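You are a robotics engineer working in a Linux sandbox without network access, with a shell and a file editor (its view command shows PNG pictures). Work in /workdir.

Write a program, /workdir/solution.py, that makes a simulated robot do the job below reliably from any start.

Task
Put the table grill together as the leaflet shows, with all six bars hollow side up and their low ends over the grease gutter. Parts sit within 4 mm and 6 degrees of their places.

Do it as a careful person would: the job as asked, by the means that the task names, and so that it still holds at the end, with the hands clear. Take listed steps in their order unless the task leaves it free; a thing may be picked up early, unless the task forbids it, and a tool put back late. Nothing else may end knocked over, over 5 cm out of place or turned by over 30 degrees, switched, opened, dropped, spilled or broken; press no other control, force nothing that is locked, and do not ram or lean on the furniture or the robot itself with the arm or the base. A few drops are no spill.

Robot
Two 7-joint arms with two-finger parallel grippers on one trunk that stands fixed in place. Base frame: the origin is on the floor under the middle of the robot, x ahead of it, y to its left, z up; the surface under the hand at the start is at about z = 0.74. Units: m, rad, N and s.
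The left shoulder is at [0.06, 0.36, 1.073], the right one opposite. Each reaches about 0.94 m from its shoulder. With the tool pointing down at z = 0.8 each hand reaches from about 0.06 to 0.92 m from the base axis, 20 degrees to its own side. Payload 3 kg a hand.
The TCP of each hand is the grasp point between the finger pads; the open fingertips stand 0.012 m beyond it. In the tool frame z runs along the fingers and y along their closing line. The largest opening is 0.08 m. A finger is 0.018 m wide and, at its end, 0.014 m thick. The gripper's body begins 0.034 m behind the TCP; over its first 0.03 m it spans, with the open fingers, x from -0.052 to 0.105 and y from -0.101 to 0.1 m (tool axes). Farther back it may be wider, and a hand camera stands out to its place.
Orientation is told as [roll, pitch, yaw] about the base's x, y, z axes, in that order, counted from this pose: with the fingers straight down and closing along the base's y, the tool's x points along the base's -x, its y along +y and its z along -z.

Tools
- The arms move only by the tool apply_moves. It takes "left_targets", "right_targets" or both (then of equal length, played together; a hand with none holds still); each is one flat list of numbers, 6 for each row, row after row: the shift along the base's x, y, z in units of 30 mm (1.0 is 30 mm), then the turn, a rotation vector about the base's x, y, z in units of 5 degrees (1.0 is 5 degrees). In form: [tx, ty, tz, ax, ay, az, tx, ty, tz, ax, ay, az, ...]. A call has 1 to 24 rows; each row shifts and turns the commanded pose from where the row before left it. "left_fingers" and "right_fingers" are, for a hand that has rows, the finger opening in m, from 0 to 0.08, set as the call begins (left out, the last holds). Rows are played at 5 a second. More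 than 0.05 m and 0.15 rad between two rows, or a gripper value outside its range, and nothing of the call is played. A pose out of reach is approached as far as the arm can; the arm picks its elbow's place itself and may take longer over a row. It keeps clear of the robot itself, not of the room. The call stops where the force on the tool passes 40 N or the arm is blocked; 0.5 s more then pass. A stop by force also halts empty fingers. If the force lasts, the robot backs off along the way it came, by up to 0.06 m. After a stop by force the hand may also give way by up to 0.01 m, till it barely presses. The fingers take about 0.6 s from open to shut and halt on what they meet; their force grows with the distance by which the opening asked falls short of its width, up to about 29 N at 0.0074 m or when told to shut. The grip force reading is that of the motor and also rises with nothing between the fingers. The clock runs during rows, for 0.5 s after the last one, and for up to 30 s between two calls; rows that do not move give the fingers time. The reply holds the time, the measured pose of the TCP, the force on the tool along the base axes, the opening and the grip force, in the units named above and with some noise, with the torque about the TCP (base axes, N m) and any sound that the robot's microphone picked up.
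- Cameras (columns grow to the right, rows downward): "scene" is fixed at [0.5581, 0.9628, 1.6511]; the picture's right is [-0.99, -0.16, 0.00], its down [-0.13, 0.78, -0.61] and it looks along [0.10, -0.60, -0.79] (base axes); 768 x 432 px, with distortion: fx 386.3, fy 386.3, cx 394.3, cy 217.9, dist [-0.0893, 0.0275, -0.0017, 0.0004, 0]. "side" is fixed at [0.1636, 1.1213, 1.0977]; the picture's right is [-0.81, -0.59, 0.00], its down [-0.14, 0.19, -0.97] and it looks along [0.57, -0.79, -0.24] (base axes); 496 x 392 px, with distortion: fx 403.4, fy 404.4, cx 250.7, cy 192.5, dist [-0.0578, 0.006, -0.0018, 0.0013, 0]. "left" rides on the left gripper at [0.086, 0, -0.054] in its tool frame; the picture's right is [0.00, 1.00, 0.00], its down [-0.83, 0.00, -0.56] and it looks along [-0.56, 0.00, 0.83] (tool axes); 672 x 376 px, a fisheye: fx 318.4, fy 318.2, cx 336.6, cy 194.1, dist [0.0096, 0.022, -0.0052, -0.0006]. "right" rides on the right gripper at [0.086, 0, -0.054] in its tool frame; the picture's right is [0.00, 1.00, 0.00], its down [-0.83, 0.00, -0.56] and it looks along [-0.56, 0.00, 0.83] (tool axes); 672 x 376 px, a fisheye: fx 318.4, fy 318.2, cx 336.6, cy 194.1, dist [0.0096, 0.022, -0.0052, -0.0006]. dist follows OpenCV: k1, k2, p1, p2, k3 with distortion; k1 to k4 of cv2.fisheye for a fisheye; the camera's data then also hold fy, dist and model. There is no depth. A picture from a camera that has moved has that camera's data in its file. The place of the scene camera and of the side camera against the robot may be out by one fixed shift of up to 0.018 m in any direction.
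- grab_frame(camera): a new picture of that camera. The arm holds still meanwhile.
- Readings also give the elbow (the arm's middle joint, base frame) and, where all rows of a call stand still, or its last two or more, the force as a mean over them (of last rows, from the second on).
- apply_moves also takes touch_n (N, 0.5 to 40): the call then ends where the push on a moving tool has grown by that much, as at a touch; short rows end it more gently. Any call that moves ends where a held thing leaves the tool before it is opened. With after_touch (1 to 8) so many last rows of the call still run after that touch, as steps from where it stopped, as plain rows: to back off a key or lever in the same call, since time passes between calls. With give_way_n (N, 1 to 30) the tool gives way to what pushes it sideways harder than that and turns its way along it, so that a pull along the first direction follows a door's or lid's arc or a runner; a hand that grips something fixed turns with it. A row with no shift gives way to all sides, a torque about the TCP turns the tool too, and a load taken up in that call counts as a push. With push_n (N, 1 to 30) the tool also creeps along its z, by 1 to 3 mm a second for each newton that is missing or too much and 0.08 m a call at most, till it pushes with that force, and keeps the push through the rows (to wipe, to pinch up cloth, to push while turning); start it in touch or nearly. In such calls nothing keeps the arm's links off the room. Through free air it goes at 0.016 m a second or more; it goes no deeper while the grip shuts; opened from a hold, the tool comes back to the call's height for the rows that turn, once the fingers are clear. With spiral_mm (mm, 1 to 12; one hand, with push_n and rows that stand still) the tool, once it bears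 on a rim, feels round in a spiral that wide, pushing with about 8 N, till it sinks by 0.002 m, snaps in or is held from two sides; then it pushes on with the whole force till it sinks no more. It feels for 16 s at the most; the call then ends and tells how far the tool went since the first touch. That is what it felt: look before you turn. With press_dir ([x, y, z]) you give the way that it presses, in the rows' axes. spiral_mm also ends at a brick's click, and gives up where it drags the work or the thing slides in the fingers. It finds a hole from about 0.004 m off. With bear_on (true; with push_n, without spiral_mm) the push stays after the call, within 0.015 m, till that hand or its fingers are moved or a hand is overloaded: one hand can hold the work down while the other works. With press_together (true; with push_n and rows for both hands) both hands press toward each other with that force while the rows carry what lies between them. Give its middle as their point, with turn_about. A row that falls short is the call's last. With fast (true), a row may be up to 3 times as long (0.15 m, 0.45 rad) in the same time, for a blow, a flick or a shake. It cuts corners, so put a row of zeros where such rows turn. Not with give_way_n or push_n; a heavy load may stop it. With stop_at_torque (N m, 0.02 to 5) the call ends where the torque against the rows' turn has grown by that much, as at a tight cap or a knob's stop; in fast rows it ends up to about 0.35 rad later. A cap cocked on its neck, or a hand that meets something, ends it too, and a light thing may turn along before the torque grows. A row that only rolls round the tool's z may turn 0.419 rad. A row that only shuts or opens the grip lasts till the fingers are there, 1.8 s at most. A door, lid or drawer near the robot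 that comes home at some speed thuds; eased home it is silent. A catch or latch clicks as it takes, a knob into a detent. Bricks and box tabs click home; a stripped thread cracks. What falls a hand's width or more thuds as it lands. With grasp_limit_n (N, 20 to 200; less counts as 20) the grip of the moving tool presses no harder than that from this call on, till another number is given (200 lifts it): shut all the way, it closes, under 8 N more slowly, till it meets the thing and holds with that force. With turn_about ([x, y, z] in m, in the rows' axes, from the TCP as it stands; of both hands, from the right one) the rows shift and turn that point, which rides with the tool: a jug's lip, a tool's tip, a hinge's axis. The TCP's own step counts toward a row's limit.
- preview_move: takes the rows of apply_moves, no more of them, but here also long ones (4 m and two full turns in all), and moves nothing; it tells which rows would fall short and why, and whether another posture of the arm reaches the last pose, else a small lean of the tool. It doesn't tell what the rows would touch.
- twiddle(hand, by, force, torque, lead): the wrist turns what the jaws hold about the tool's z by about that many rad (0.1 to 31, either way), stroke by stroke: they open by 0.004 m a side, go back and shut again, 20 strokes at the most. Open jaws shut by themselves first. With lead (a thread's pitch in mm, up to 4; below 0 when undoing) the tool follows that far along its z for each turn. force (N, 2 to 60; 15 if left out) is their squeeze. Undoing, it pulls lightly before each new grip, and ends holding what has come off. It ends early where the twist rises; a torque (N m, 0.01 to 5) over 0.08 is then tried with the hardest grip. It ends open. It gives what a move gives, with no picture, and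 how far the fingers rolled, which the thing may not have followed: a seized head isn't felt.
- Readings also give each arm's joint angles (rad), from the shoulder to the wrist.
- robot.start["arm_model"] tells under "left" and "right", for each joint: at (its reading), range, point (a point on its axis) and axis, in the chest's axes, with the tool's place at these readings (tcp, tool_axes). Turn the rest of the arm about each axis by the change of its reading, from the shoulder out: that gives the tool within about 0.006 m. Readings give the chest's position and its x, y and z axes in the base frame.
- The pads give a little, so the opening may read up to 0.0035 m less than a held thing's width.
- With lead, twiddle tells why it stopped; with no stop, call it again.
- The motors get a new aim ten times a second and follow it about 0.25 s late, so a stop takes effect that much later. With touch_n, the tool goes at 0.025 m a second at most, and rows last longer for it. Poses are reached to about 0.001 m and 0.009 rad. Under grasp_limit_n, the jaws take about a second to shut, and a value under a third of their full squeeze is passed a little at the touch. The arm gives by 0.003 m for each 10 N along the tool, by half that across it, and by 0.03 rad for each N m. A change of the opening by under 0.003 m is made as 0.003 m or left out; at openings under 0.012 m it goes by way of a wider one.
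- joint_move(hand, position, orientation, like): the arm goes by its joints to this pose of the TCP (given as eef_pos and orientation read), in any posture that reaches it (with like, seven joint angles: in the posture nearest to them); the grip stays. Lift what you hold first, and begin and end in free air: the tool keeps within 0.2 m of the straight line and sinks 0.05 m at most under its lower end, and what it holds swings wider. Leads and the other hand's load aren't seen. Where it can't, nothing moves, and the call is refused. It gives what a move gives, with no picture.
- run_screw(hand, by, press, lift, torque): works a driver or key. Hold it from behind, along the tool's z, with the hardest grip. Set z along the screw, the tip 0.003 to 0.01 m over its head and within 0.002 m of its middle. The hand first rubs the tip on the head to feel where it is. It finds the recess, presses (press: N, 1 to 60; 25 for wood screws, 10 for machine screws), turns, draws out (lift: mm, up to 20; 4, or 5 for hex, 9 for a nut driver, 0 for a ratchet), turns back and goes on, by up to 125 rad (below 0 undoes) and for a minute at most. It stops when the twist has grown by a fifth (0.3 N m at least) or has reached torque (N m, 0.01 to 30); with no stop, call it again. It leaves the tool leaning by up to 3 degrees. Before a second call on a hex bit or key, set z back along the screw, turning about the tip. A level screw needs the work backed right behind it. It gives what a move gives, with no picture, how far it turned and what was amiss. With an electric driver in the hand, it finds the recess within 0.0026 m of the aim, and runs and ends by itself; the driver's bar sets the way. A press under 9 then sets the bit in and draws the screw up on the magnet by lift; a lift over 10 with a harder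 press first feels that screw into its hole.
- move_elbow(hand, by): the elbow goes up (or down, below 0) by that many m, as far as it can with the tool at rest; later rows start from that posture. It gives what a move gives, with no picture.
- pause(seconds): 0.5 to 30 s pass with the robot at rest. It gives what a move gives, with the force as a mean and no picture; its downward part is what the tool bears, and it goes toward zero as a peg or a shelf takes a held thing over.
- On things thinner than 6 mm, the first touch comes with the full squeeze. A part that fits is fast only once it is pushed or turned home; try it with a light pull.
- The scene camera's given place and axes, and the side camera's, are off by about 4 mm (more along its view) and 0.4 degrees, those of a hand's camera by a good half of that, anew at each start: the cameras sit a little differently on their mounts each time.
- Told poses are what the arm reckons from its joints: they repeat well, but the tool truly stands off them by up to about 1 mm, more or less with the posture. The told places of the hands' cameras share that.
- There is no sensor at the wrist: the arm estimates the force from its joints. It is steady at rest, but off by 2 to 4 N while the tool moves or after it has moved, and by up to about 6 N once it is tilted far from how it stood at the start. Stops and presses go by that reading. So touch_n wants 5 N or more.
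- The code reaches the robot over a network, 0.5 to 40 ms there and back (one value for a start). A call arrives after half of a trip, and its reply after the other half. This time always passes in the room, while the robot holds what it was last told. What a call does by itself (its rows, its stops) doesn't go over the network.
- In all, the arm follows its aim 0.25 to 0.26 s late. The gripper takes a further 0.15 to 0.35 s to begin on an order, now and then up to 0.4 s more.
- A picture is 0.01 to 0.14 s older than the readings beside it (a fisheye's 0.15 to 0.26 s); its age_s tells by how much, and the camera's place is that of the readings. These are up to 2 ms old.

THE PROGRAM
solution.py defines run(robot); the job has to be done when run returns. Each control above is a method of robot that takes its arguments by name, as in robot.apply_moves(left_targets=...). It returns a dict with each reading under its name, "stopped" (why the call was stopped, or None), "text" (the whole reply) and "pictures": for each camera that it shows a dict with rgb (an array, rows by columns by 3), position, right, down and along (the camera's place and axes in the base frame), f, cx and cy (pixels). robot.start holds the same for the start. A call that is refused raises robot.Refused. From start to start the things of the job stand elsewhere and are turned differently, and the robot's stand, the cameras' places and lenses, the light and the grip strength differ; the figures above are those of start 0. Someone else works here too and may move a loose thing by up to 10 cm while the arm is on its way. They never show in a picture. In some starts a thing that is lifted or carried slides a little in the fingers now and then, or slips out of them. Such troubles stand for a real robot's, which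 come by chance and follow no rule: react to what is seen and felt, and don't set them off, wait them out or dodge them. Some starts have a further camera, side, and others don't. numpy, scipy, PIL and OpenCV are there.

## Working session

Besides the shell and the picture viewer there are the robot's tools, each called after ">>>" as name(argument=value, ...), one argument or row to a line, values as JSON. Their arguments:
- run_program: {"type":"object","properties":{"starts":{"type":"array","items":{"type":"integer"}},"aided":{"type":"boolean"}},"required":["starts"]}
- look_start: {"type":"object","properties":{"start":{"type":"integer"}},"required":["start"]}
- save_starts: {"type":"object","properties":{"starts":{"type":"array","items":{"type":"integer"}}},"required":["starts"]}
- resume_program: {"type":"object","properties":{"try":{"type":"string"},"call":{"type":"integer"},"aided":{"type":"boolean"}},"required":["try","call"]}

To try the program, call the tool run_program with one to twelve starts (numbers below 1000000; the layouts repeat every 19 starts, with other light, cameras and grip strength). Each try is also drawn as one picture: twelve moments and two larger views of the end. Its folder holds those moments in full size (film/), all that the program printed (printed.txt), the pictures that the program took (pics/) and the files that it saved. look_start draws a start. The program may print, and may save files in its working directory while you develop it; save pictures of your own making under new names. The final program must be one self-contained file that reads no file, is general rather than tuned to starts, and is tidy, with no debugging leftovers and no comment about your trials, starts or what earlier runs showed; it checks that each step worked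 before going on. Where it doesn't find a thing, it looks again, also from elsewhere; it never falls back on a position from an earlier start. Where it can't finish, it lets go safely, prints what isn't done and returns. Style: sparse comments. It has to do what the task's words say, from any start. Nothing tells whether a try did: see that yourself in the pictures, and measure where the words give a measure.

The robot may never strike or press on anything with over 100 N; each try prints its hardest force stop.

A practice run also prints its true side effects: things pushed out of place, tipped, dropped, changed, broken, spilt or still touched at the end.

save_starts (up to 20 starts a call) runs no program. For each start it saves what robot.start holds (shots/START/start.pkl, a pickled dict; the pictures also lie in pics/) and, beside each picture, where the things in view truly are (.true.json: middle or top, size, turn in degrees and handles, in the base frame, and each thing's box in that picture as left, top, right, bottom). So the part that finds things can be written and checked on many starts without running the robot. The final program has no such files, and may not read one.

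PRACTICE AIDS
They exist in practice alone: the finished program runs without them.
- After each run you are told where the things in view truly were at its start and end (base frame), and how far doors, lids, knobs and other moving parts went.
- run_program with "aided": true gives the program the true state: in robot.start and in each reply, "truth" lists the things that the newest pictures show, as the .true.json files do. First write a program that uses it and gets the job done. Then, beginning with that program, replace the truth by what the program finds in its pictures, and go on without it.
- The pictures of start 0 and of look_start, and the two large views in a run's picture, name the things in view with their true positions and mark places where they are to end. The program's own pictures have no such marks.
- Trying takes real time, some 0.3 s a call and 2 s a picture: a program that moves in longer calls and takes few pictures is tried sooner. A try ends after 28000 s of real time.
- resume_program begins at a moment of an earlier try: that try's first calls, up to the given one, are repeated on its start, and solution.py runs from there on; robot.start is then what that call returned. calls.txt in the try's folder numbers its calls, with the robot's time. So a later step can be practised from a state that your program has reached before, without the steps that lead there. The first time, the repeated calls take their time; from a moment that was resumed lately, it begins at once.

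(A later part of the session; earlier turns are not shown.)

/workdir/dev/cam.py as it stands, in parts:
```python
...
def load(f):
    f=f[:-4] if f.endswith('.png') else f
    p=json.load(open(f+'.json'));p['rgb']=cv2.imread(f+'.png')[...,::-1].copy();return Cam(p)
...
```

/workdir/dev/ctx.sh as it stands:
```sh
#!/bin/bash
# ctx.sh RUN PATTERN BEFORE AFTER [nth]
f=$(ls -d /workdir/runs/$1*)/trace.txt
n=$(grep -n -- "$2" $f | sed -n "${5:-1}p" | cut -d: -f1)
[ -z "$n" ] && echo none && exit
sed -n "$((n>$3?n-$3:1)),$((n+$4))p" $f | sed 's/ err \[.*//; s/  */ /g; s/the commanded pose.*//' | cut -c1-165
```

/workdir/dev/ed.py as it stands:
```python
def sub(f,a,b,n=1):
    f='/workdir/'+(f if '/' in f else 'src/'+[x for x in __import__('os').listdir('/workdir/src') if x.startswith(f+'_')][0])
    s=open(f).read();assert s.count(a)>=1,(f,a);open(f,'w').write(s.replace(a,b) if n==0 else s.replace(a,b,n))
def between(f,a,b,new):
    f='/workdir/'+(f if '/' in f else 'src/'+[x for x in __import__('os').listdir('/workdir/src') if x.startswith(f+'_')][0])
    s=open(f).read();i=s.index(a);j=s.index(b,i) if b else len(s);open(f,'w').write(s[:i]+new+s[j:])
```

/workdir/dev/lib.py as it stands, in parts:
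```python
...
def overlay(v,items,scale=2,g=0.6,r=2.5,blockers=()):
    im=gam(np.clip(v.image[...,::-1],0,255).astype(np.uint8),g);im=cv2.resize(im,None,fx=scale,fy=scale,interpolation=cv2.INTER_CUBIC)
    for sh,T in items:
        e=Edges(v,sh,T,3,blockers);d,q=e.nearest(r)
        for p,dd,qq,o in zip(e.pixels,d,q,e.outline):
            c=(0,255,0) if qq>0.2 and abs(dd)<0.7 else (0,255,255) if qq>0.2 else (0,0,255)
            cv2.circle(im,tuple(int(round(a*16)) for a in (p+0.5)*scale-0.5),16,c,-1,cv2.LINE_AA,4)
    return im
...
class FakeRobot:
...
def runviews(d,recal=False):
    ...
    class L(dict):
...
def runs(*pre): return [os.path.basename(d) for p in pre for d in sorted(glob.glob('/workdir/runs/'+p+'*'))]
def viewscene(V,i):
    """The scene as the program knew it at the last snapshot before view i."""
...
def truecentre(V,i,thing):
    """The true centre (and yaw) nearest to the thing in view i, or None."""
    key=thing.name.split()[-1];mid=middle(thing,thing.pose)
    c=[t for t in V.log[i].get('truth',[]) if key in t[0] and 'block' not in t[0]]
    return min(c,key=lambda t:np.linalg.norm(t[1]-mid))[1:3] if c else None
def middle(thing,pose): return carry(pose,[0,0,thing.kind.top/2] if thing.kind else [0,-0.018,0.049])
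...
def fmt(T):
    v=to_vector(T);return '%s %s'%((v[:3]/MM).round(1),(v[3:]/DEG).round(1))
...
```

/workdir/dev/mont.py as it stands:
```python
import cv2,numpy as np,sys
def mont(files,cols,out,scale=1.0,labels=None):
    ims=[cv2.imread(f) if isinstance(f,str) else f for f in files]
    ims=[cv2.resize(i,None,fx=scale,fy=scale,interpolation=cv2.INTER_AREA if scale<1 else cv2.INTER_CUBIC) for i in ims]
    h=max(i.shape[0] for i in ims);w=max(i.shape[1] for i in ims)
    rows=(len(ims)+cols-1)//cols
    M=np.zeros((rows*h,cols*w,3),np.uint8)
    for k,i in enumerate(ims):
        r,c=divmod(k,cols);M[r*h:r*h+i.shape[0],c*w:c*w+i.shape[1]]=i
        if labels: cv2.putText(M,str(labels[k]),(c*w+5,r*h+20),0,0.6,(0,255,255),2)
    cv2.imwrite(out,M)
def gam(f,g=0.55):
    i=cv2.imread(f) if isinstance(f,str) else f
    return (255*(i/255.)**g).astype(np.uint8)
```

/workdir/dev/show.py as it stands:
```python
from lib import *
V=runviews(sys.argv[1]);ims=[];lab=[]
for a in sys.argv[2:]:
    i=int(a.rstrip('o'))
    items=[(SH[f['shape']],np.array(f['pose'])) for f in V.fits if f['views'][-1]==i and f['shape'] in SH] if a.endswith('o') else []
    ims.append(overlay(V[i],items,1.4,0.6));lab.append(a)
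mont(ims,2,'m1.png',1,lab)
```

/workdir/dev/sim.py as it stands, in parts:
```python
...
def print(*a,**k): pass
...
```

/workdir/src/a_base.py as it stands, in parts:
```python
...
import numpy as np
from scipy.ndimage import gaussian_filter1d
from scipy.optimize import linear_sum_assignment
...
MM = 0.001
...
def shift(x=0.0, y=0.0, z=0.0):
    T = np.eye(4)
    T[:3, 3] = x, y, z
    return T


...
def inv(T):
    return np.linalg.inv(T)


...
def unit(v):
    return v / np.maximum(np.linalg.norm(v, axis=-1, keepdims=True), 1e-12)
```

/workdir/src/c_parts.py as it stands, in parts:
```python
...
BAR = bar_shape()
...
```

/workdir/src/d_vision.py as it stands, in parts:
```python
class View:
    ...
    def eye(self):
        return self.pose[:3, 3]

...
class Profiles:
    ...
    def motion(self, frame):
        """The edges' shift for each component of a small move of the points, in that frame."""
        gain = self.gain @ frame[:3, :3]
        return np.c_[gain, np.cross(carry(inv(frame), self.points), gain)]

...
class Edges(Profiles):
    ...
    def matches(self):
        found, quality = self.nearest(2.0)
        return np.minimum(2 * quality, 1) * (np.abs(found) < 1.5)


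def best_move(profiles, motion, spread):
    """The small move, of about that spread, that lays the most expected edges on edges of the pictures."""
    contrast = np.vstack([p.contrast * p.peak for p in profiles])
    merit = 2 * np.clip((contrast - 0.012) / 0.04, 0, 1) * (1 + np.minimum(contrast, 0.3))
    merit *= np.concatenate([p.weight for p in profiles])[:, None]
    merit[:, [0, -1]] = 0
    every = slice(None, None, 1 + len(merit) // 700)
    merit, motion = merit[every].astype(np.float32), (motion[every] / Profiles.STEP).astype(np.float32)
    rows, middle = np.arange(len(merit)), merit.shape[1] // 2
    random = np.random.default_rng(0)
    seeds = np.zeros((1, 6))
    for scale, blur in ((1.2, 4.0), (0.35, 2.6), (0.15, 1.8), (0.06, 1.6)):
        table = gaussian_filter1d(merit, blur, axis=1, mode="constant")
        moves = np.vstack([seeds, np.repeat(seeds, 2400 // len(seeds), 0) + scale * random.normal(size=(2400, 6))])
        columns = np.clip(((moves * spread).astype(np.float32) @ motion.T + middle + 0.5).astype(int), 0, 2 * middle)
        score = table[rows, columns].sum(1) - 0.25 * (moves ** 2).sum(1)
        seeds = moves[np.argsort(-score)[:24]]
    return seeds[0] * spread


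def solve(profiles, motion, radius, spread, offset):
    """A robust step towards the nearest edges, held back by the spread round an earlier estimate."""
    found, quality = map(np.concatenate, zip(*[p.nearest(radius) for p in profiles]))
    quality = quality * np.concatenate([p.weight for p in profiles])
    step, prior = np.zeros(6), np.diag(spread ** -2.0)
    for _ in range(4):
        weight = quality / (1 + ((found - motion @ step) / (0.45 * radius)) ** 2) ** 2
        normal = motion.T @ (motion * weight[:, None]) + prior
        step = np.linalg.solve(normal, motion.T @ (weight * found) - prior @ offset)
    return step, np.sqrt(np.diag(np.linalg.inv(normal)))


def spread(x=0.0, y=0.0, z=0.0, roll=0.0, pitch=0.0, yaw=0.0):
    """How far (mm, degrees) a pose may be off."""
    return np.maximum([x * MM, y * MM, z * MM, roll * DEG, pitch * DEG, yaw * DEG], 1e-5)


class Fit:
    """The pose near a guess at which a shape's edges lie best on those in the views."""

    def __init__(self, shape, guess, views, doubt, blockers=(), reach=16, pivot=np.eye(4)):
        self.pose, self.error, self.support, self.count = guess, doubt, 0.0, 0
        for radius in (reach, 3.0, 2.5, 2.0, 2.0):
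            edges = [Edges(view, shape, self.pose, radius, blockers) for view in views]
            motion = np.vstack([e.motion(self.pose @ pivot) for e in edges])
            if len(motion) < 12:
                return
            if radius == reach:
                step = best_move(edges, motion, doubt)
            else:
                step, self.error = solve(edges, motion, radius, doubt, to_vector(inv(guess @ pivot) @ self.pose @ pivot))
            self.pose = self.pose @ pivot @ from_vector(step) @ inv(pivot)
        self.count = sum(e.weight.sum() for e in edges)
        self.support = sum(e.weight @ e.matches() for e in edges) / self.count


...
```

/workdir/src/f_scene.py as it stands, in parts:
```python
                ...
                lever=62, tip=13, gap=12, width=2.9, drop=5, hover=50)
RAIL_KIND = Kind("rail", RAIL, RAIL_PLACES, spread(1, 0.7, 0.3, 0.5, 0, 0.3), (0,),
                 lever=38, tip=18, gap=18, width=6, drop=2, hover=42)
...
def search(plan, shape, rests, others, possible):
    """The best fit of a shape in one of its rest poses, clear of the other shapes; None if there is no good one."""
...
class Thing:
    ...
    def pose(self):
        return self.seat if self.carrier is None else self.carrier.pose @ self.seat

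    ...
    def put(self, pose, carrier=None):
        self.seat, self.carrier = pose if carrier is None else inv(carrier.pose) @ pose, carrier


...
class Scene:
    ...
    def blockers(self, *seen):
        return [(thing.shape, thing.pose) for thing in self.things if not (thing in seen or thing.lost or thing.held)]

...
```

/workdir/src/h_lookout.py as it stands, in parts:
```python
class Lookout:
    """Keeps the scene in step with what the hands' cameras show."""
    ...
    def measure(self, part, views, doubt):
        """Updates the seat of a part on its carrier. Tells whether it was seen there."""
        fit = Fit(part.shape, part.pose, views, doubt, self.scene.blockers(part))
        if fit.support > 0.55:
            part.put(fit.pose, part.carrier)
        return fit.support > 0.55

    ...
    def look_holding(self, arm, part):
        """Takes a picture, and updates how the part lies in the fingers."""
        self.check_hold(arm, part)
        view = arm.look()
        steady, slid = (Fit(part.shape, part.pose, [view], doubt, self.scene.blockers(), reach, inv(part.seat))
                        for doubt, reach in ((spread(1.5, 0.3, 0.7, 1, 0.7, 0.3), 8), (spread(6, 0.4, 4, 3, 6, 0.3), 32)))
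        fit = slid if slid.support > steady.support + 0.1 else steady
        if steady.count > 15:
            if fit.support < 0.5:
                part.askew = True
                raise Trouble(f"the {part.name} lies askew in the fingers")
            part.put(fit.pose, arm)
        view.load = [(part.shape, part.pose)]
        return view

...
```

View /workdir/dev/m1.png

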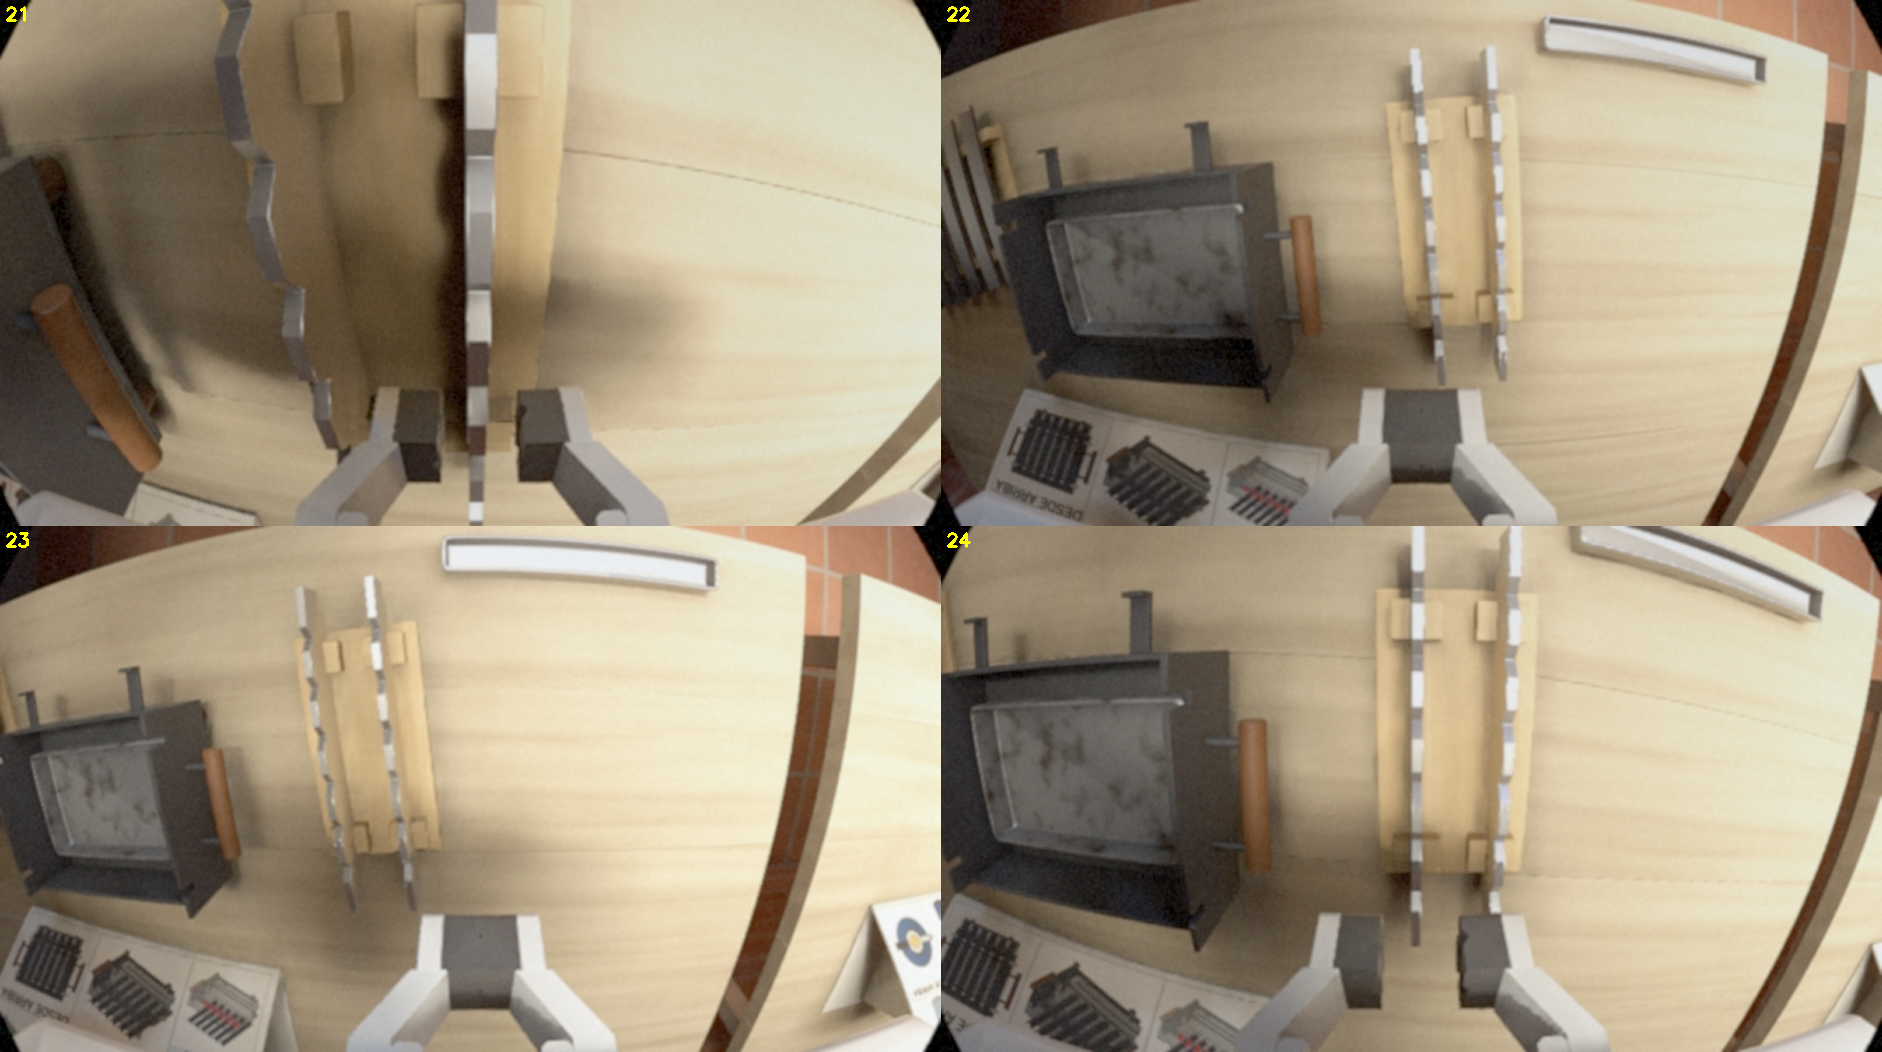

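```bash
cd /workdir && grep -n 'berth(brazier 3' runs/028_start130/trace.txt | cut -c1-100; dev/ctx.sh 028_start130 '^place.*bar berth(brazier [23]' 8 32 | grep -v '^ play'; tail -32 runs/028_start130/trace.txt | grep -v play | sed 's/ err \[.*//; s/  */ /g' | cut -c1-120
```

```text
353:pick left bar [-21.9   0.   20.3] [  -0. -170.   -0.] berth(brazier 3 [ 18.  -12.   98.4] [ 3. -
361:place left bar berth(brazier 3 [ 18.  -12.   98.4] [ 3. -3. 90.]) call 246 t 569 cpu 40
386:let_go left bar berth(brazier 3 [ 18.  -12.   98.4] [ 3. -3. 90.]) call 260 t 597 cpu 42
pick left bar [-24. 0. 19.5] [ 0. 180. 0.] berth(brazier 2 [-18. -12. 98.4] [ 3. -3. 90.]) call 216 t 510 cpu 38
 fit bar stand+ v [62] d [ 0.4 -0.8 -0.5] [-0. 0. 0.3] sup 0.96 n 152
 fit bar stand+ v [63] d [ 0.4 0.4 -0. ] [-0. 0. -0.1] sup 0.98 n 101
 fit bar v [62, 63] d [ 0.4 -0.1 -0.5] [ 0. -0. -0.] sup 0.95 n 171
place left bar berth(brazier 2 [-18. -12. 98.4] [ 3. -3. 90.]) call 225 t 527 cpu 38
 truth held 64 bar [-23.2 0.5 11.2] off [-0.8 0.5 0.7] tilt 3 h 27
 fit bar v [64] d [-3. -0.1 0.1] [-0.1 -0. 0.1] sup 0.99 n 44
 fit bar v [64] d [-13.6 -0.2 0.2] [-0.5 -0.1 0.1] sup 0.93 n 36
 fit brazier+ v [64] d [-0. 0.3 0.1] [-0. -0. 0.] sup 0.94 n 560
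 truth held 65 bar [-23. -0.3 11. ] off [ 2.1 -0.3 0.7] tilt 3 h 27
 fit bar v [65] d [ 1.6 -0. 0.2] [ 0. 0. -0.1] sup 0.99 n 45
 fit bar v [65] d [-8.7 0.1 0.5] [ 0.1 -0.2 -0. ] sup 0.93 n 42
 fit brazier+ v [65] d [-0.5 0.2 0.5] [-0. 0. 0.1] sup 0.94 n 475
 truth held 66 bar [-22.3 0.2 11.3] off [-0.2 0.3 0.3] tilt 3 h 28
 fit bar v [66] d [1. 0. 0.] [ 0. -0.1 -0. ] sup 1.00 n 43
 fit bar v [66] d [-8.1 0.1 0.6] [ 0.1 -0.9 -0. ] sup 0.94 n 48
 fit brazier+ v [66] d [-0.2 0.2 0.4] [-0. 0. -0.] sup 0.93 n 457
let_go left bar berth(brazier 2 [-18. -12. 98.4] [ 3. -3. 90.]) call 233 t 547 cpu 39
inspect left ['bar', 'bar', 'bar', 'bar', 'bar'] call 235 t 550 cpu 39
 fit brazier+ v [67] d [ 0.9 -0.6 -0.5] [-0. -0. -0.] sup 0.93 n 789
 fit bar v [67] d [-0.1 -0.1 -0. ] [ 0. 0. -0.] sup 0.85 n 106
 fit bar v [67] d [-0. -0.1 -0. ] [0. 0. 0.] sup 0.96 n 106
 fit bar v [67] d [ 0. -0. 0.] [-0. -0. 0.] sup 0.92 n 106
 fit bar v [67] d [-0.1 0.1 -0.1] [-0. -0. 0.] sup 0.91 n 106
 fit bar v [67] d [-0.2 0.3 -0.1] [-0. 0. 0.] sup 0.96 n 96
 => error bar 5 [-0.5 -0.4 -0.3] [0. 0. 0.1]
 => error bar 4 [ 0.2 0. -0.3] [0. 0. 0.1]
 => error bar 1 [0.8 0.3 0.2] [-0. -0. 0.1]
 => error bar 0 [-0.5 0.3 -0. ] [-0. -0. 0.]
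 => error bar 2 [-0.2 0.3 -0.1] [-0. 0. 0.]
pick left bar [-21.9 0. 20.3] [ -0. -170. -0.] berth(brazier 3 [ 18. -12. 98.4] [ 3. -3. 90.]) call 237 t 553 cpu 40
 fit bar stand+ v [68] d [-1. -0.9 -0.3] [-0. 0. 0.] sup 0.98 n 71
 fit brazier+ v [75] d [ 0.7 -1. -0.5] [-0. -0. -0.1] sup 0.93 n 786
 fit bar v [75] d [-0. -0. -0.] [0. 0. 0.] sup 0.91 n 106
 fit bar v [75] d [-0.1 -0.2 -0. ] [0. 0. 0.] sup 0.91 n 106
 fit bar v [75] d [-0. -0. 0.] [-0. -0. -0.] sup 0.90 n 106
 fit bar v [75] d [-0.1 0.1 -0. ] [-0. -0. 0.] sup 0.94 n 106
 fit bar v [75] d [-0. 0. -0.1] [-0. 0. 0.] sup 0.96 n 96
 fit bar v [75] d [-0.3 0.1 -0.1] [-0. 0. 0.] sup 0.83 n 103
 => error bar 5 [-0.5 -0.4 -0.4] [0. 0. 0.1]
 => error bar 4 [ 0.1 -0.2 -0.3] [0. 0. 0.2]
 => error bar 1 [0.8 0.3 0.2] [-0. -0. 0.]
 => error bar 0 [-0.6 0.5 -0. ] [-0. -0. 0.]
 => error bar 2 [-0.2 0.3 -0.1] [-0. 0. 0.]
 => error bar 3 [-0.3 0.1 -0.1] [-0. 0. 0.]
inspect left ['gutter', 'bar', 'bar', 'bar', 'bar', 'bar', 'bar'] call 264 t 605 cpu 43
 fit brazier+ v [76] d [ 0.2 0.3 -0.5] [-0. -0. 0.1] sup 0.92 n 780
 fit gutter v [76] d [-0. -0.1 0. ] [-0. -0. 0.] sup 0.96 n 94
 fit bar v [76] d [-0.3 0. -0. ] [0. 0. 0.] sup 0.84 n 106
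 fit bar v [76] d [-0.5 -0.1 0.1] [ 0. -0. 0.] sup 0.88 n 105
 fit bar v [76] d [ 1.1 -0. -0.2] [-0. 0. -0.] sup 0.92 n 102
 fit bar v [76] d [-0.2 0.1 0.1] [-0. -0. -0.] sup 0.90 n 106
 fit bar v [76] d [-0.4 0. 0.1] [-0. -0. 0.] sup 0.94 n 96
 fit bar v [76] d [-1. 0.1 -0.1] [-0. 0. 0.] sup 0.84 n 93
 fit brazier+ v [77] d [-0.7 -0.3 -0.5] [-0. 0. -0.] sup 0.91 n 805
 fit bar v [76, 77] d [-0.4 0. -0.3] [-0. 0. 0.] sup 0.90 n 200
 => error gutter 0 [-0.6 -0.3 -0. ] [-0. -0. 0.2]
 => error bar 5 [-0.8 -0.4 -0.4] [0. 0. 0.1]
 => error bar 4 [-0.4 -0.3 -0.2] [0. 0. 0.2]
 => error bar 1 [ 1.4 0.3 -0.3] [-0. -0. 0.1]
 => error bar 0 [-0.8 0.5 0. ] [-0. -0. 0.]
 => error bar 2 [-0.6 0.3 -0.1] [-0. -0. 0.1]
 => error bar 3 [-1.3 0.2 -0.2] [-0. 0. 0.1]
finish call 268 t 614 cpu 44
```

```bash
cd /workdir && sed -n 353,388p runs/028_start130/trace.txt | sed 's/ err \[.*//; s/  */ /g; s/the commanded pose.*//' | cut -c1-130; cd dev; OMP_NUM_THREADS=1 python3 show.py 028_start130 70o 72o 75o 76o
```

```text
pick left bar [-21.9 0. 20.3] [ -0. -170. -0.] berth(brazier 3 [ 18. -12. 98.4] [ 3. -3. 90.]) call 237 t 553 cpu 40
 play 238 left ok None miss [-0.5 -0.3 -0.4] [0.4 0. 0. ] F [-0.8 -0.3 -0.7] w 27.5
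 fit bar stand+ v [68] d [-1. -0.9 -0.3] [-0. 0. 0.] sup 0.98 n 71
 play 241 left ok 7.0 miss [-0.5 -0.4 0.7] [ 0. -0.1 -0. ] F [-0.4 -1.6 2.4] w 27.5
 fit bar stand+ v [69] d [ 0.5 0.8 -0.2] [-0. -0. -0.1] sup 1.00 n 40
 fit bar v [68, 69] d [ 0. -0. -0.3] [-0. -0. -0.] sup 0.94 n 158
 play 244 left ok 7.0 miss [-0.2 0.3 0.8] [ 0. -0.1 -0.1] F [-0.6 -0.4 2.4] w 27.5
 play 245 left ok None miss [-0. 0.1 0.4] [ 0. -0.1 0.4] F [-0.5 0.2 2.3] w 23.4
place left bar berth(brazier 3 [ 18. -12. 98.4] [ 3. -3. 90.]) call 246 t 569 cpu 40
 truth held 70 bar [-22.8 0.8 7.3] off [-0.7 0.8 1.5] tilt 4 h 27
 fit bar v [70] d [-0.3 -0.3 0.3] [-0.6 0.3 0.3] sup 1.00 n 38
 fit bar v [70] d [-5.5 -0.5 -0.1] [-1.7 1.3 0.4] sup 1.00 n 41
 fit brazier+ v [70] d [-0.3 0.2 -0.4] [-0. -0. 0.] sup 0.91 n 570
 play 250 left ok 7.0 miss [ 0.4 -0.5 1. ] [ 0. 0.2 -0.1] F [-1.4 0.5 0.9] w 23.4
 truth held 71 bar [-22.9 0.9 7.1] off [-0.3 1. 1.4] tilt 4 h 29
 fit bar v [71] d [-4.4 0.1 0.3] [0.1 0.1 0. ] sup 0.96 n 41
 fit bar v [71] d [-4.5 0.2 -0. ] [ 0.3 -0.5 -0.1] sup 0.96 n 41
 fit brazier+ v [71] d [-0.5 0.4 -0. ] [-0. -0. -0.1] sup 0.94 n 445
 play 253 left ok 7.0 miss [-0.2 -0.4 0.1] [-0.2 -0.1 -0.2] F [-0.9 -0.4 0.5] w 23.4
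 truth held 72 bar [-22.5 0. 7.3] off [3.6 0.1 0.9] tilt 4 h 29
 fit bar v [72] d [-3.5 0. 0.2] [-0.1 0.2 0.1] sup 0.93 n 40
 fit bar v [72] d [-3.7 -0. -0.5] [-0.4 0.7 0.1] sup 0.93 n 41
 fit brazier+ v [72] d [-0. 0.4 0.3] [-0. -0. 0.1] sup 0.97 n 376
 play 256 left ok 7.0 miss [-0.1 -0.5 0.3] [0.2 0.1 0.2] F [-1.6 0.6 -1.4] w 23.4
 truth held 73 bar [-22.9 0.1 7.5] off [7.5 0.2 0.5] tilt 4 h 30
 fit bar v [73] d [-2.2 0. -0. ] [-0. 0.1 0. ] sup 0.91 n 43
 fit bar v [73] d [-2.5 0.2 -0.8] [ 0.6 -1.1 -0.2] sup 0.93 n 42
 fit brazier+ v [73] d [-0. -0.3 0.2] [-0. -0. 0.] sup 0.94 n 460
 play 259 left ok 7.0 miss [0.1 0.2 0.1] [ 0. -0.2 0.2] F [-0.8 -0.3 1. ] w 23.4
 truth held 74 bar [-23.1 0.3 8.1] off [ 9.8 0.3 -0.1] tilt 5 h 31
 fit bar v [74] d [-1.9 0. -0.1] [ 0. -0. 0.] sup 0.93 n 42
 fit bar v [74] d [-2.3 0. -0.7] [ 0.1 -0.1 -0. ] sup 0.90 n 42
 fit brazier+ v [74] d [-0.1 0.1 0.3] [-0. -0. -0.] sup 0.97 n 389
let_go left bar berth(brazier 3 [ 18. -12. 98.4] [ 3. -3. 90.]) call 260 t 597 cpu 42
 play 261 left ok None miss [ 0.1 0.2 -0. ] [ 0. -0.1 0.1] F [-0.9 -0.5 2.1] w 27.4
inspect left ['bar', 'bar', 'bar', 'bar', 'bar', 'bar'] call 262 t 602 cpu 42
```

View /workdir/dev/m1.png

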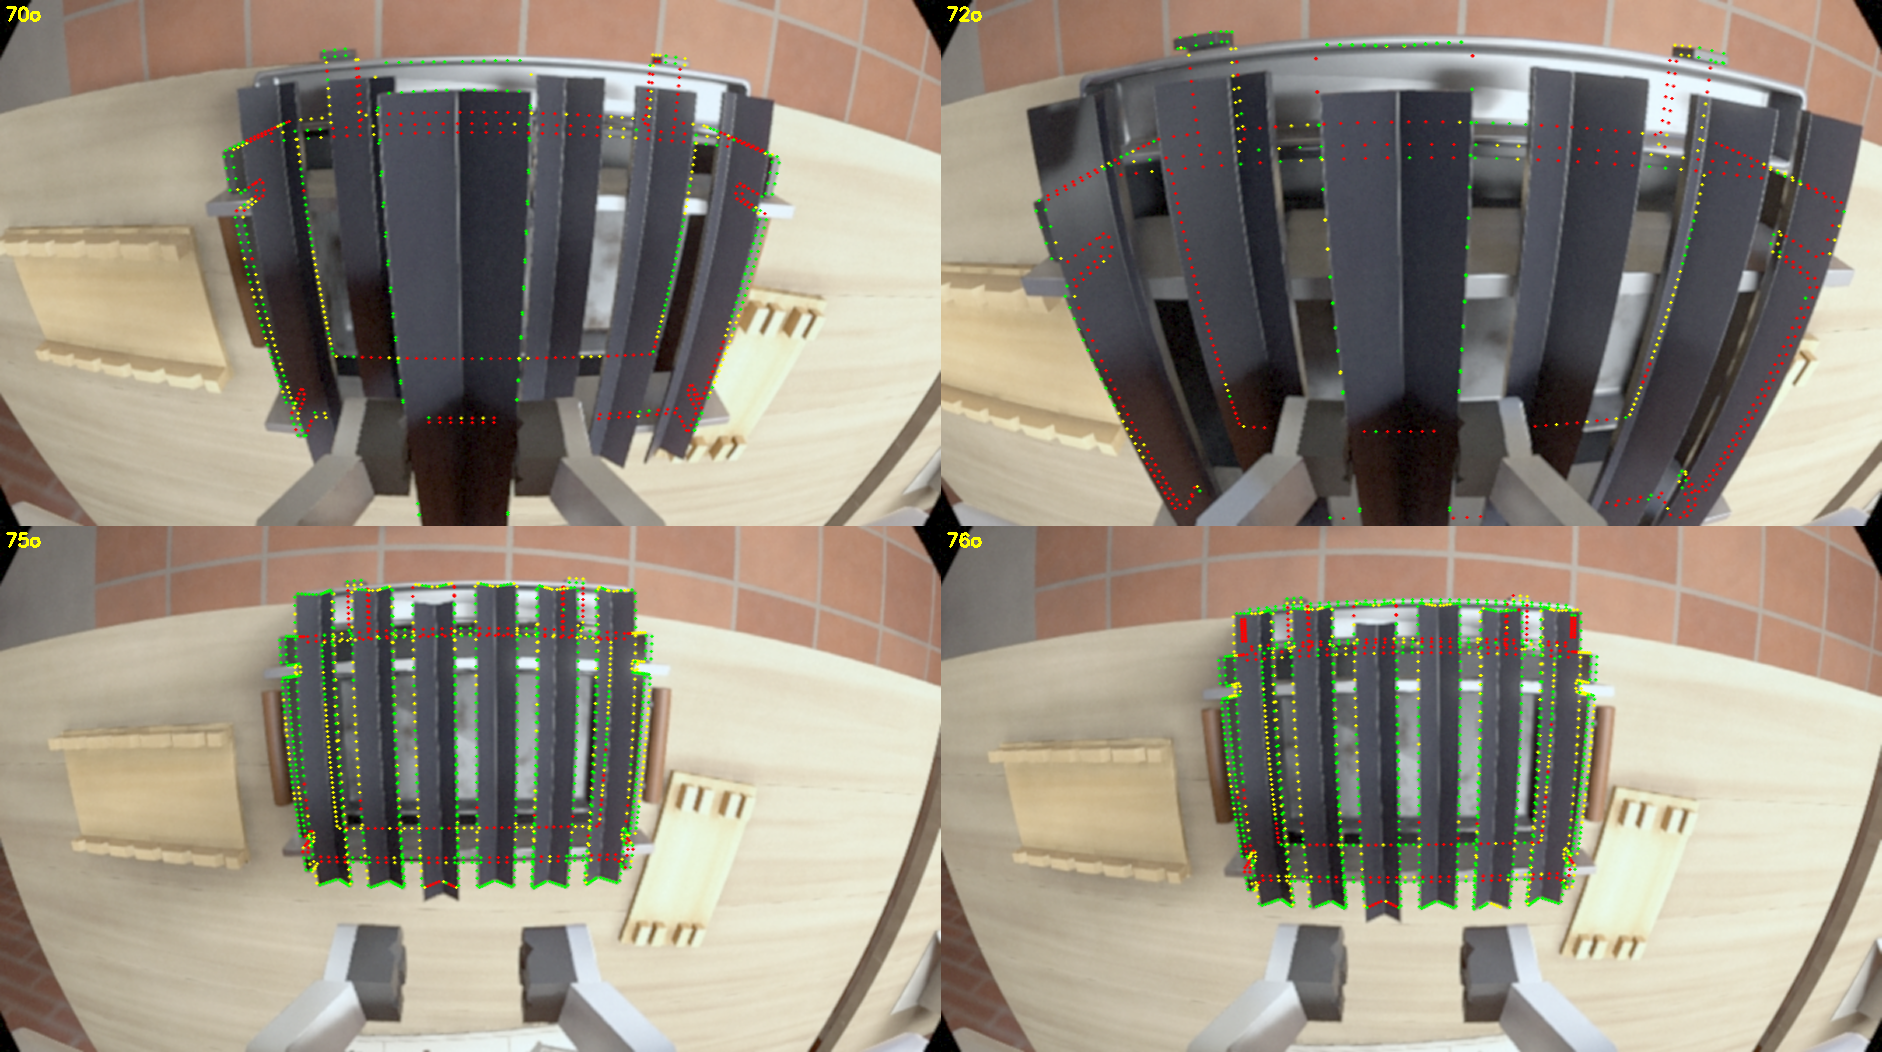

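```bash
cd /workdir/dev && cat > t28.py <<'P'
from lib import *
import collections
# lengthwise recovery: in-hand and inspection fits from guesses that are off
cache='/tmp/t28.pkl'
if not os.path.exists(cache):
    C=[]
    for d in runs('022','023','027','028'):
        V=runviews(d)
        for i in range(6,len(V.log)):
            F=[f for f in V.fits if f['views']==[i]];S=viewscene(V,i)
            if S is None or not F: continue
            B=[f for f in F if f['shape']=='brazier']
            if B: S.brazier.put(np.array(B[-1]['pose']))
            held=[p for p in S.parts if p.held]
            if held: cand=[(held[0],'hand')]
            elif B and len(F)>1 and F[0]['shape']=='brazier':
                P=[p for p in S.parts if p.place is not None]
                cand=[(p,'look') for p in P if p.kind is P[-1].kind][-2:]
            else: continue
            for p,mode in cand:
                t=truecentre(V,i,p)
                if t is None: continue
                e=(t[0]-middle(p,p.pose))@p.pose[:3,:3]
                if np.abs(e[1:]).max()>0.004 or abs(e[0])>0.02: continue
                C.append((d,i,S.parts.index(p),mode,e[0],S.brazier.pose))
    pickle.dump(C,open(cache,'wb'))
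C=pickle.load(open(cache,'rb'));step=int(sys.argv[1]);R=collections.defaultdict(list);last=None
class A(Arm):
    def look(s): return s.v
for n,(d,i,k,mode,ex,B) in enumerate(C):
    if len(sys.argv)>2 and not re.search(sys.argv[2],'%s %s'%(mode,['pan','rail','rail','gutter'][k] if k<4 else 'bar')): continue
    if n%step and not (d.endswith('130') and i>=70): continue
    if d!=last: V=runviews(d);last=d
    for dx in (0,(-1)**n*5,(-1)**(n//2)*10):
        S=viewscene(V,i);S.brazier.put(B);p=S.parts[k];v=V[i];v.load=[]
        true=p.pose@shift(ex);L=Lookout.__new__(Lookout);L.scene=S
        p.put(true@shift(dx*MM),p.carrier)
        if mode=='hand':
            a=p.carrier;a.__class__=A;a.v=v;a.opening=v.opening
            try: L.look_holding(a,p)
            except Trouble: pass
        else: L.measure(p,[v],p.kind.play)
        R[mode,p.name,abs(dx)].append(((inv(true)@p.pose)[0,3]/MM,d[-3:],i))
for k in sorted(R):
    e=np.abs([r[0] for r in R[k]]);bad=[r for r in R[k] if abs(r[0])>3]
    print(*k,'n',len(e),'med %.1f'%np.median(e),'bad',len(bad),' '.join('%s:%d(%.0f)'%(r[1],r[2],r[0]) for r in bad[:5]) if k[2]==0 or len(bad)<8 else '')
P
time OMP_NUM_THREADS=1 timeout 570 python3 t28.py 3
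```

```text
hand bar 0 n 133 med 0.7 bad 5 111:35(4) 113:58(-3) 126:54(3) 130:70(-5) 130:71(-4)
hand bar 5 n 133 med 1.9 bad 57 
hand bar 10 n 133 med 5.2 bad 75 
hand coal pan 0 n 25 med 0.3 bad 0 
hand coal pan 5 n 25 med 0.5 bad 5 107:13(5) 126:12(-3) 119:18(5) 121:22(-5) 129:13(-7)
hand coal pan 10 n 25 med 2.0 bad 9 
hand gutter 0 n 35 med 0.3 bad 0 
hand gutter 5 n 35 med 0.7 bad 5 110:40(8) 113:9(-5) 115:9(-5) 124:10(5) 129:30(-5)
hand gutter 10 n 35 med 1.1 bad 14 
hand rail 0 n 49 med 0.4 bad 0 
hand rail 5 n 49 med 4.3 bad 45 
hand rail 10 n 49 med 9.6 bad 47 
look bar 0 n 97 med 0.6 bad 0 
look bar 5 n 97 med 0.6 bad 1 121:73(8)
look bar 10 n 97 med 0.8 bad 12 
look coal pan 0 n 7 med 0.9 bad 0 
look coal pan 5 n 7 med 0.9 bad 0 
look coal pan 10 n 7 med 0.9 bad 0 
look gutter 0 n 6 med 0.8 bad 0 
look gutter 5 n 6 med 0.8 bad 0 
look gutter 10 n 6 med 0.8 bad 0 
look rail 0 n 24 med 0.3 bad 0 
look rail 5 n 24 med 1.1 bad 7 109:17(-5) 113:25(5) 115:27(5) 126:24(-5) 122:20(5)
look rail 10 n 24 med 9.1 bad 24 
real	1m15.715s
user	1m11.093s
sys	0m2.144s
```

```bash
cd /workdir && cat > /tmp/e.py <<'P'
import sys;sys.path.insert(0,'/workdir/dev')
from ed import *
between('d','    random = np.random.default_rng(0)\n    seeds','def solve(','''    random = np.random.default_rng(0)
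    sweeps = (np.linspace(-4, 4, 81)[:, None, None] * np.eye(6)).reshape(-1, 6)
    seeds = np.zeros((1, 6))
    for scale, blur in ((1.2, 4.0), (0.35, 2.6), (0.15, 1.8), (0.06, 1.6)):
        bell = -0.5 * (np.arange(-10, 11)[None] / blur) ** 2
        table = np.exp(grey_dilation(np.log(merit + 1e-6), structure=bell))
        for moves in (np.repeat(seeds, 2400 // len(seeds), 0) + scale * random.normal(size=(2400, 6)), None):
            moves = np.vstack([seeds, seeds[0] + sweeps if moves is None else moves])
            columns = np.clip(((moves * spread).astype(np.float32) @ motion.T + middle + 0.5).astype(int), 0, 2 * middle)
            score = table[rows, columns].sum(1) - (moves ** 2).sum(1)
            seeds = moves[np.argsort(-score)[:24]]
    return seeds[0] * spread


''')
sub('a','import gaussian_filter1d','import gaussian_filter1d, grey_dilation')
P
cp -r src /tmp/src_028; python3 /tmp/e.py; cd dev; time OMP_NUM_THREADS=1 timeout 570 python3 t28.py 3
```

```text
hand bar 0 n 133 med 0.7 bad 0 
hand bar 5 n 133 med 1.8 bad 51 
hand bar 10 n 133 med 4.2 bad 68 
hand coal pan 0 n 25 med 0.3 bad 0 
hand coal pan 5 n 25 med 0.4 bad 4 107:13(5) 126:12(-4) 119:18(5) 121:22(-5)
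hand coal pan 10 n 25 med 0.5 bad 9 
hand gutter 0 n 35 med 0.3 bad 0 
hand gutter 5 n 35 med 0.5 bad 4 110:40(8) 115:9(-5) 124:10(5) 129:30(-5)
hand gutter 10 n 35 med 0.9 bad 12 
hand rail 0 n 49 med 0.4 bad 0 
hand rail 5 n 49 med 4.1 bad 42 
hand rail 10 n 49 med 9.6 bad 48 
look bar 0 n 97 med 0.7 bad 0 
look bar 5 n 97 med 0.6 bad 0 
look bar 10 n 97 med 0.6 bad 0 
look coal pan 0 n 7 med 0.9 bad 0 
look coal pan 5 n 7 med 0.9 bad 0 
look coal pan 10 n 7 med 0.9 bad 0 
look gutter 0 n 6 med 0.8 bad 0 
look gutter 5 n 6 med 0.8 bad 0 
look gutter 10 n 6 med 0.8 bad 0 
look rail 0 n 24 med 0.3 bad 0 
look rail 5 n 24 med 1.0 bad 7 109:17(-5) 113:25(5) 115:27(5) 126:24(-5) 122:20(5)
look rail 10 n 24 med 9.1 bad 24 
real	0m57.276s
user	0m55.760s
sys	0m0.779s
```

```bash
cd /workdir && cat > /tmp/e.py <<'P'
import sys;sys.path.insert(0,'/workdir/dev')
from ed import *
sub('d','''        self.count = sum(e.weight.sum() for e in edges)
        self.support = sum(e.weight @ e.matches() for e in edges) / self.count
''','''        weights, matches = np.hstack([(e.weight, e.matches()) for e in edges])
        crossing = weights * np.abs(np.concatenate([unit(e.gain) for e in edges]) @ self.pose[:3, 0])
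        self.count, self.support = weights.sum(), weights @ matches / weights.sum()
        self.merit = self.support + (crossing @ matches + 0.5) / (crossing.sum() + 1)
''')
sub('d','self.pose, self.error, self.support, self.count = guess, doubt, 0.0, 0','self.pose, self.error, self.support, self.merit, self.count = guess, doubt, 0.0, 0.0, 0')
sub('d','''    """The pose near a guess at which a shape's edges lie best on those in the views."""''','''    """The pose near a guess at which a shape's edges lie best on those in the views. The support is the share of
    edges found; the merit adds that share among the edges that fix the shape lengthwise."""''')
sub('h','fit = slid if slid.support > steady.support + 0.1 else steady','fit = slid if slid.merit > steady.merit + 0.2 else steady')
sub('f','spread(1, 0.7, 0.3, 0.5, 0, 0.3)','spread(3, 0.7, 0.3, 0.5, 0, 0.3)')
P
python3 /tmp/e.py; cd dev; time OMP_NUM_THREADS=1 timeout 570 python3 t28.py 3
```

```text
hand bar 0 n 133 med 0.7 bad 3 114:75(-8) 118:95(11) 119:40(3)
hand bar 5 n 133 med 1.3 bad 47 
hand bar 10 n 133 med 2.4 bad 65 
hand coal pan 0 n 25 med 0.3 bad 0 
hand coal pan 5 n 25 med 0.4 bad 4 107:13(5) 126:12(-4) 119:18(5) 121:22(-5)
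hand coal pan 10 n 25 med 0.5 bad 8 
hand gutter 0 n 35 med 0.4 bad 1 121:14(4)
hand gutter 5 n 35 med 0.6 bad 4 110:40(8) 115:9(-5) 124:10(5) 129:30(-5)
hand gutter 10 n 35 med 0.9 bad 10 
hand rail 0 n 49 med 0.4 bad 0 
hand rail 5 n 49 med 0.7 bad 3 121:30(-3) 121:35(5) 123:29(-4)
hand rail 10 n 49 med 9.3 bad 29 
look bar 0 n 97 med 0.7 bad 0 
look bar 5 n 97 med 0.6 bad 0 
look bar 10 n 97 med 0.6 bad 0 
look coal pan 0 n 7 med 0.9 bad 0 
look coal pan 5 n 7 med 0.9 bad 0 
look coal pan 10 n 7 med 0.9 bad 0 
look gutter 0 n 6 med 0.8 bad 0 
look gutter 5 n 6 med 0.8 bad 0 
look gutter 10 n 6 med 0.8 bad 0 
look rail 0 n 24 med 0.3 bad 0 
look rail 5 n 24 med 0.3 bad 0 
look rail 10 n 24 med 0.7 bad 8 
real	0m59.177s
user	0m57.863s
sys	0m0.698s
```

```bash
cd /workdir/dev && cat > t29.py <<'P'
from lib import *
C=pickle.load(open('/tmp/t28.pkl','rb'));last=None;ims=[];lab=[]
for n,(d,i,k,mode,ex,B) in enumerate(C):
    if mode!='hand' or k<4 or n%21: continue
    if d!=last: V=runviews(d);last=d
    S=viewscene(V,i);S.brazier.put(B);p=S.parts[k];v=V[i];true=p.pose@shift(ex);dx=(-1)**n*5
    g=true@shift(dx*MM);p.put(g,p.carrier)
    F=[Fit(p.shape,g,[v],doubt,S.blockers(),reach,inv(p.seat)) for doubt,reach in ((spread(1.5, 0.3, 0.7, 1, 0.7, 0.3), 8), (spread(6, 0.4, 4, 3, 6, 0.3), 32))]
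    f=F[1] if F[1].merit>F[0].merit+0.2 else F[0];e=(inv(true)@f.pose)[0,3]/MM
    if abs(e)>3:
        print(d[-3:],i,dx,fmt(inv(true)@v.tool),[('%.1f'%((inv(true)@f.pose)[0,3]/MM),round(f.support,2),round(f.merit,2)) for f in F])
        if len(ims)<6: ims.append(overlay(v,[(BAR,F[1].pose)],0.9,0.6));lab.append(d[-3:]+':%d'%i)
mont(ims,3,'m1.png',1,lab)
P
OMP_NUM_THREADS=1 python3 t29.py | sed 's/np.float64//g'
```

```text
110 67 -5 [-23.5   0.   19.5] [  0. 180.  -0.] [('-4.3', (0.9), (1.72)), ('1.2', (0.94), (1.91))]
112 66 5 [22.   0.  19.5] [-180.    0.   -0.] [('7.3', (0.84), (1.81)), ('8.0', (0.81), (1.78))]
121 66 5 [24.2  0.  19.5] [-180.    0.   -0.] [('6.4', (0.88), (1.85)), ('-0.1', (0.9), (1.87))]
122 53 5 [23.7  0.  19.5] [-180.    0.   -0.] [('3.9', (0.94), (1.89)), ('3.9', (0.96), (1.92))]
130 42 -5 [-25.2   0.   19.5] [  -0. -180.   -0.] [('-7.9', (0.92), (1.89)), ('-0.7', (0.96), (1.93))]
```

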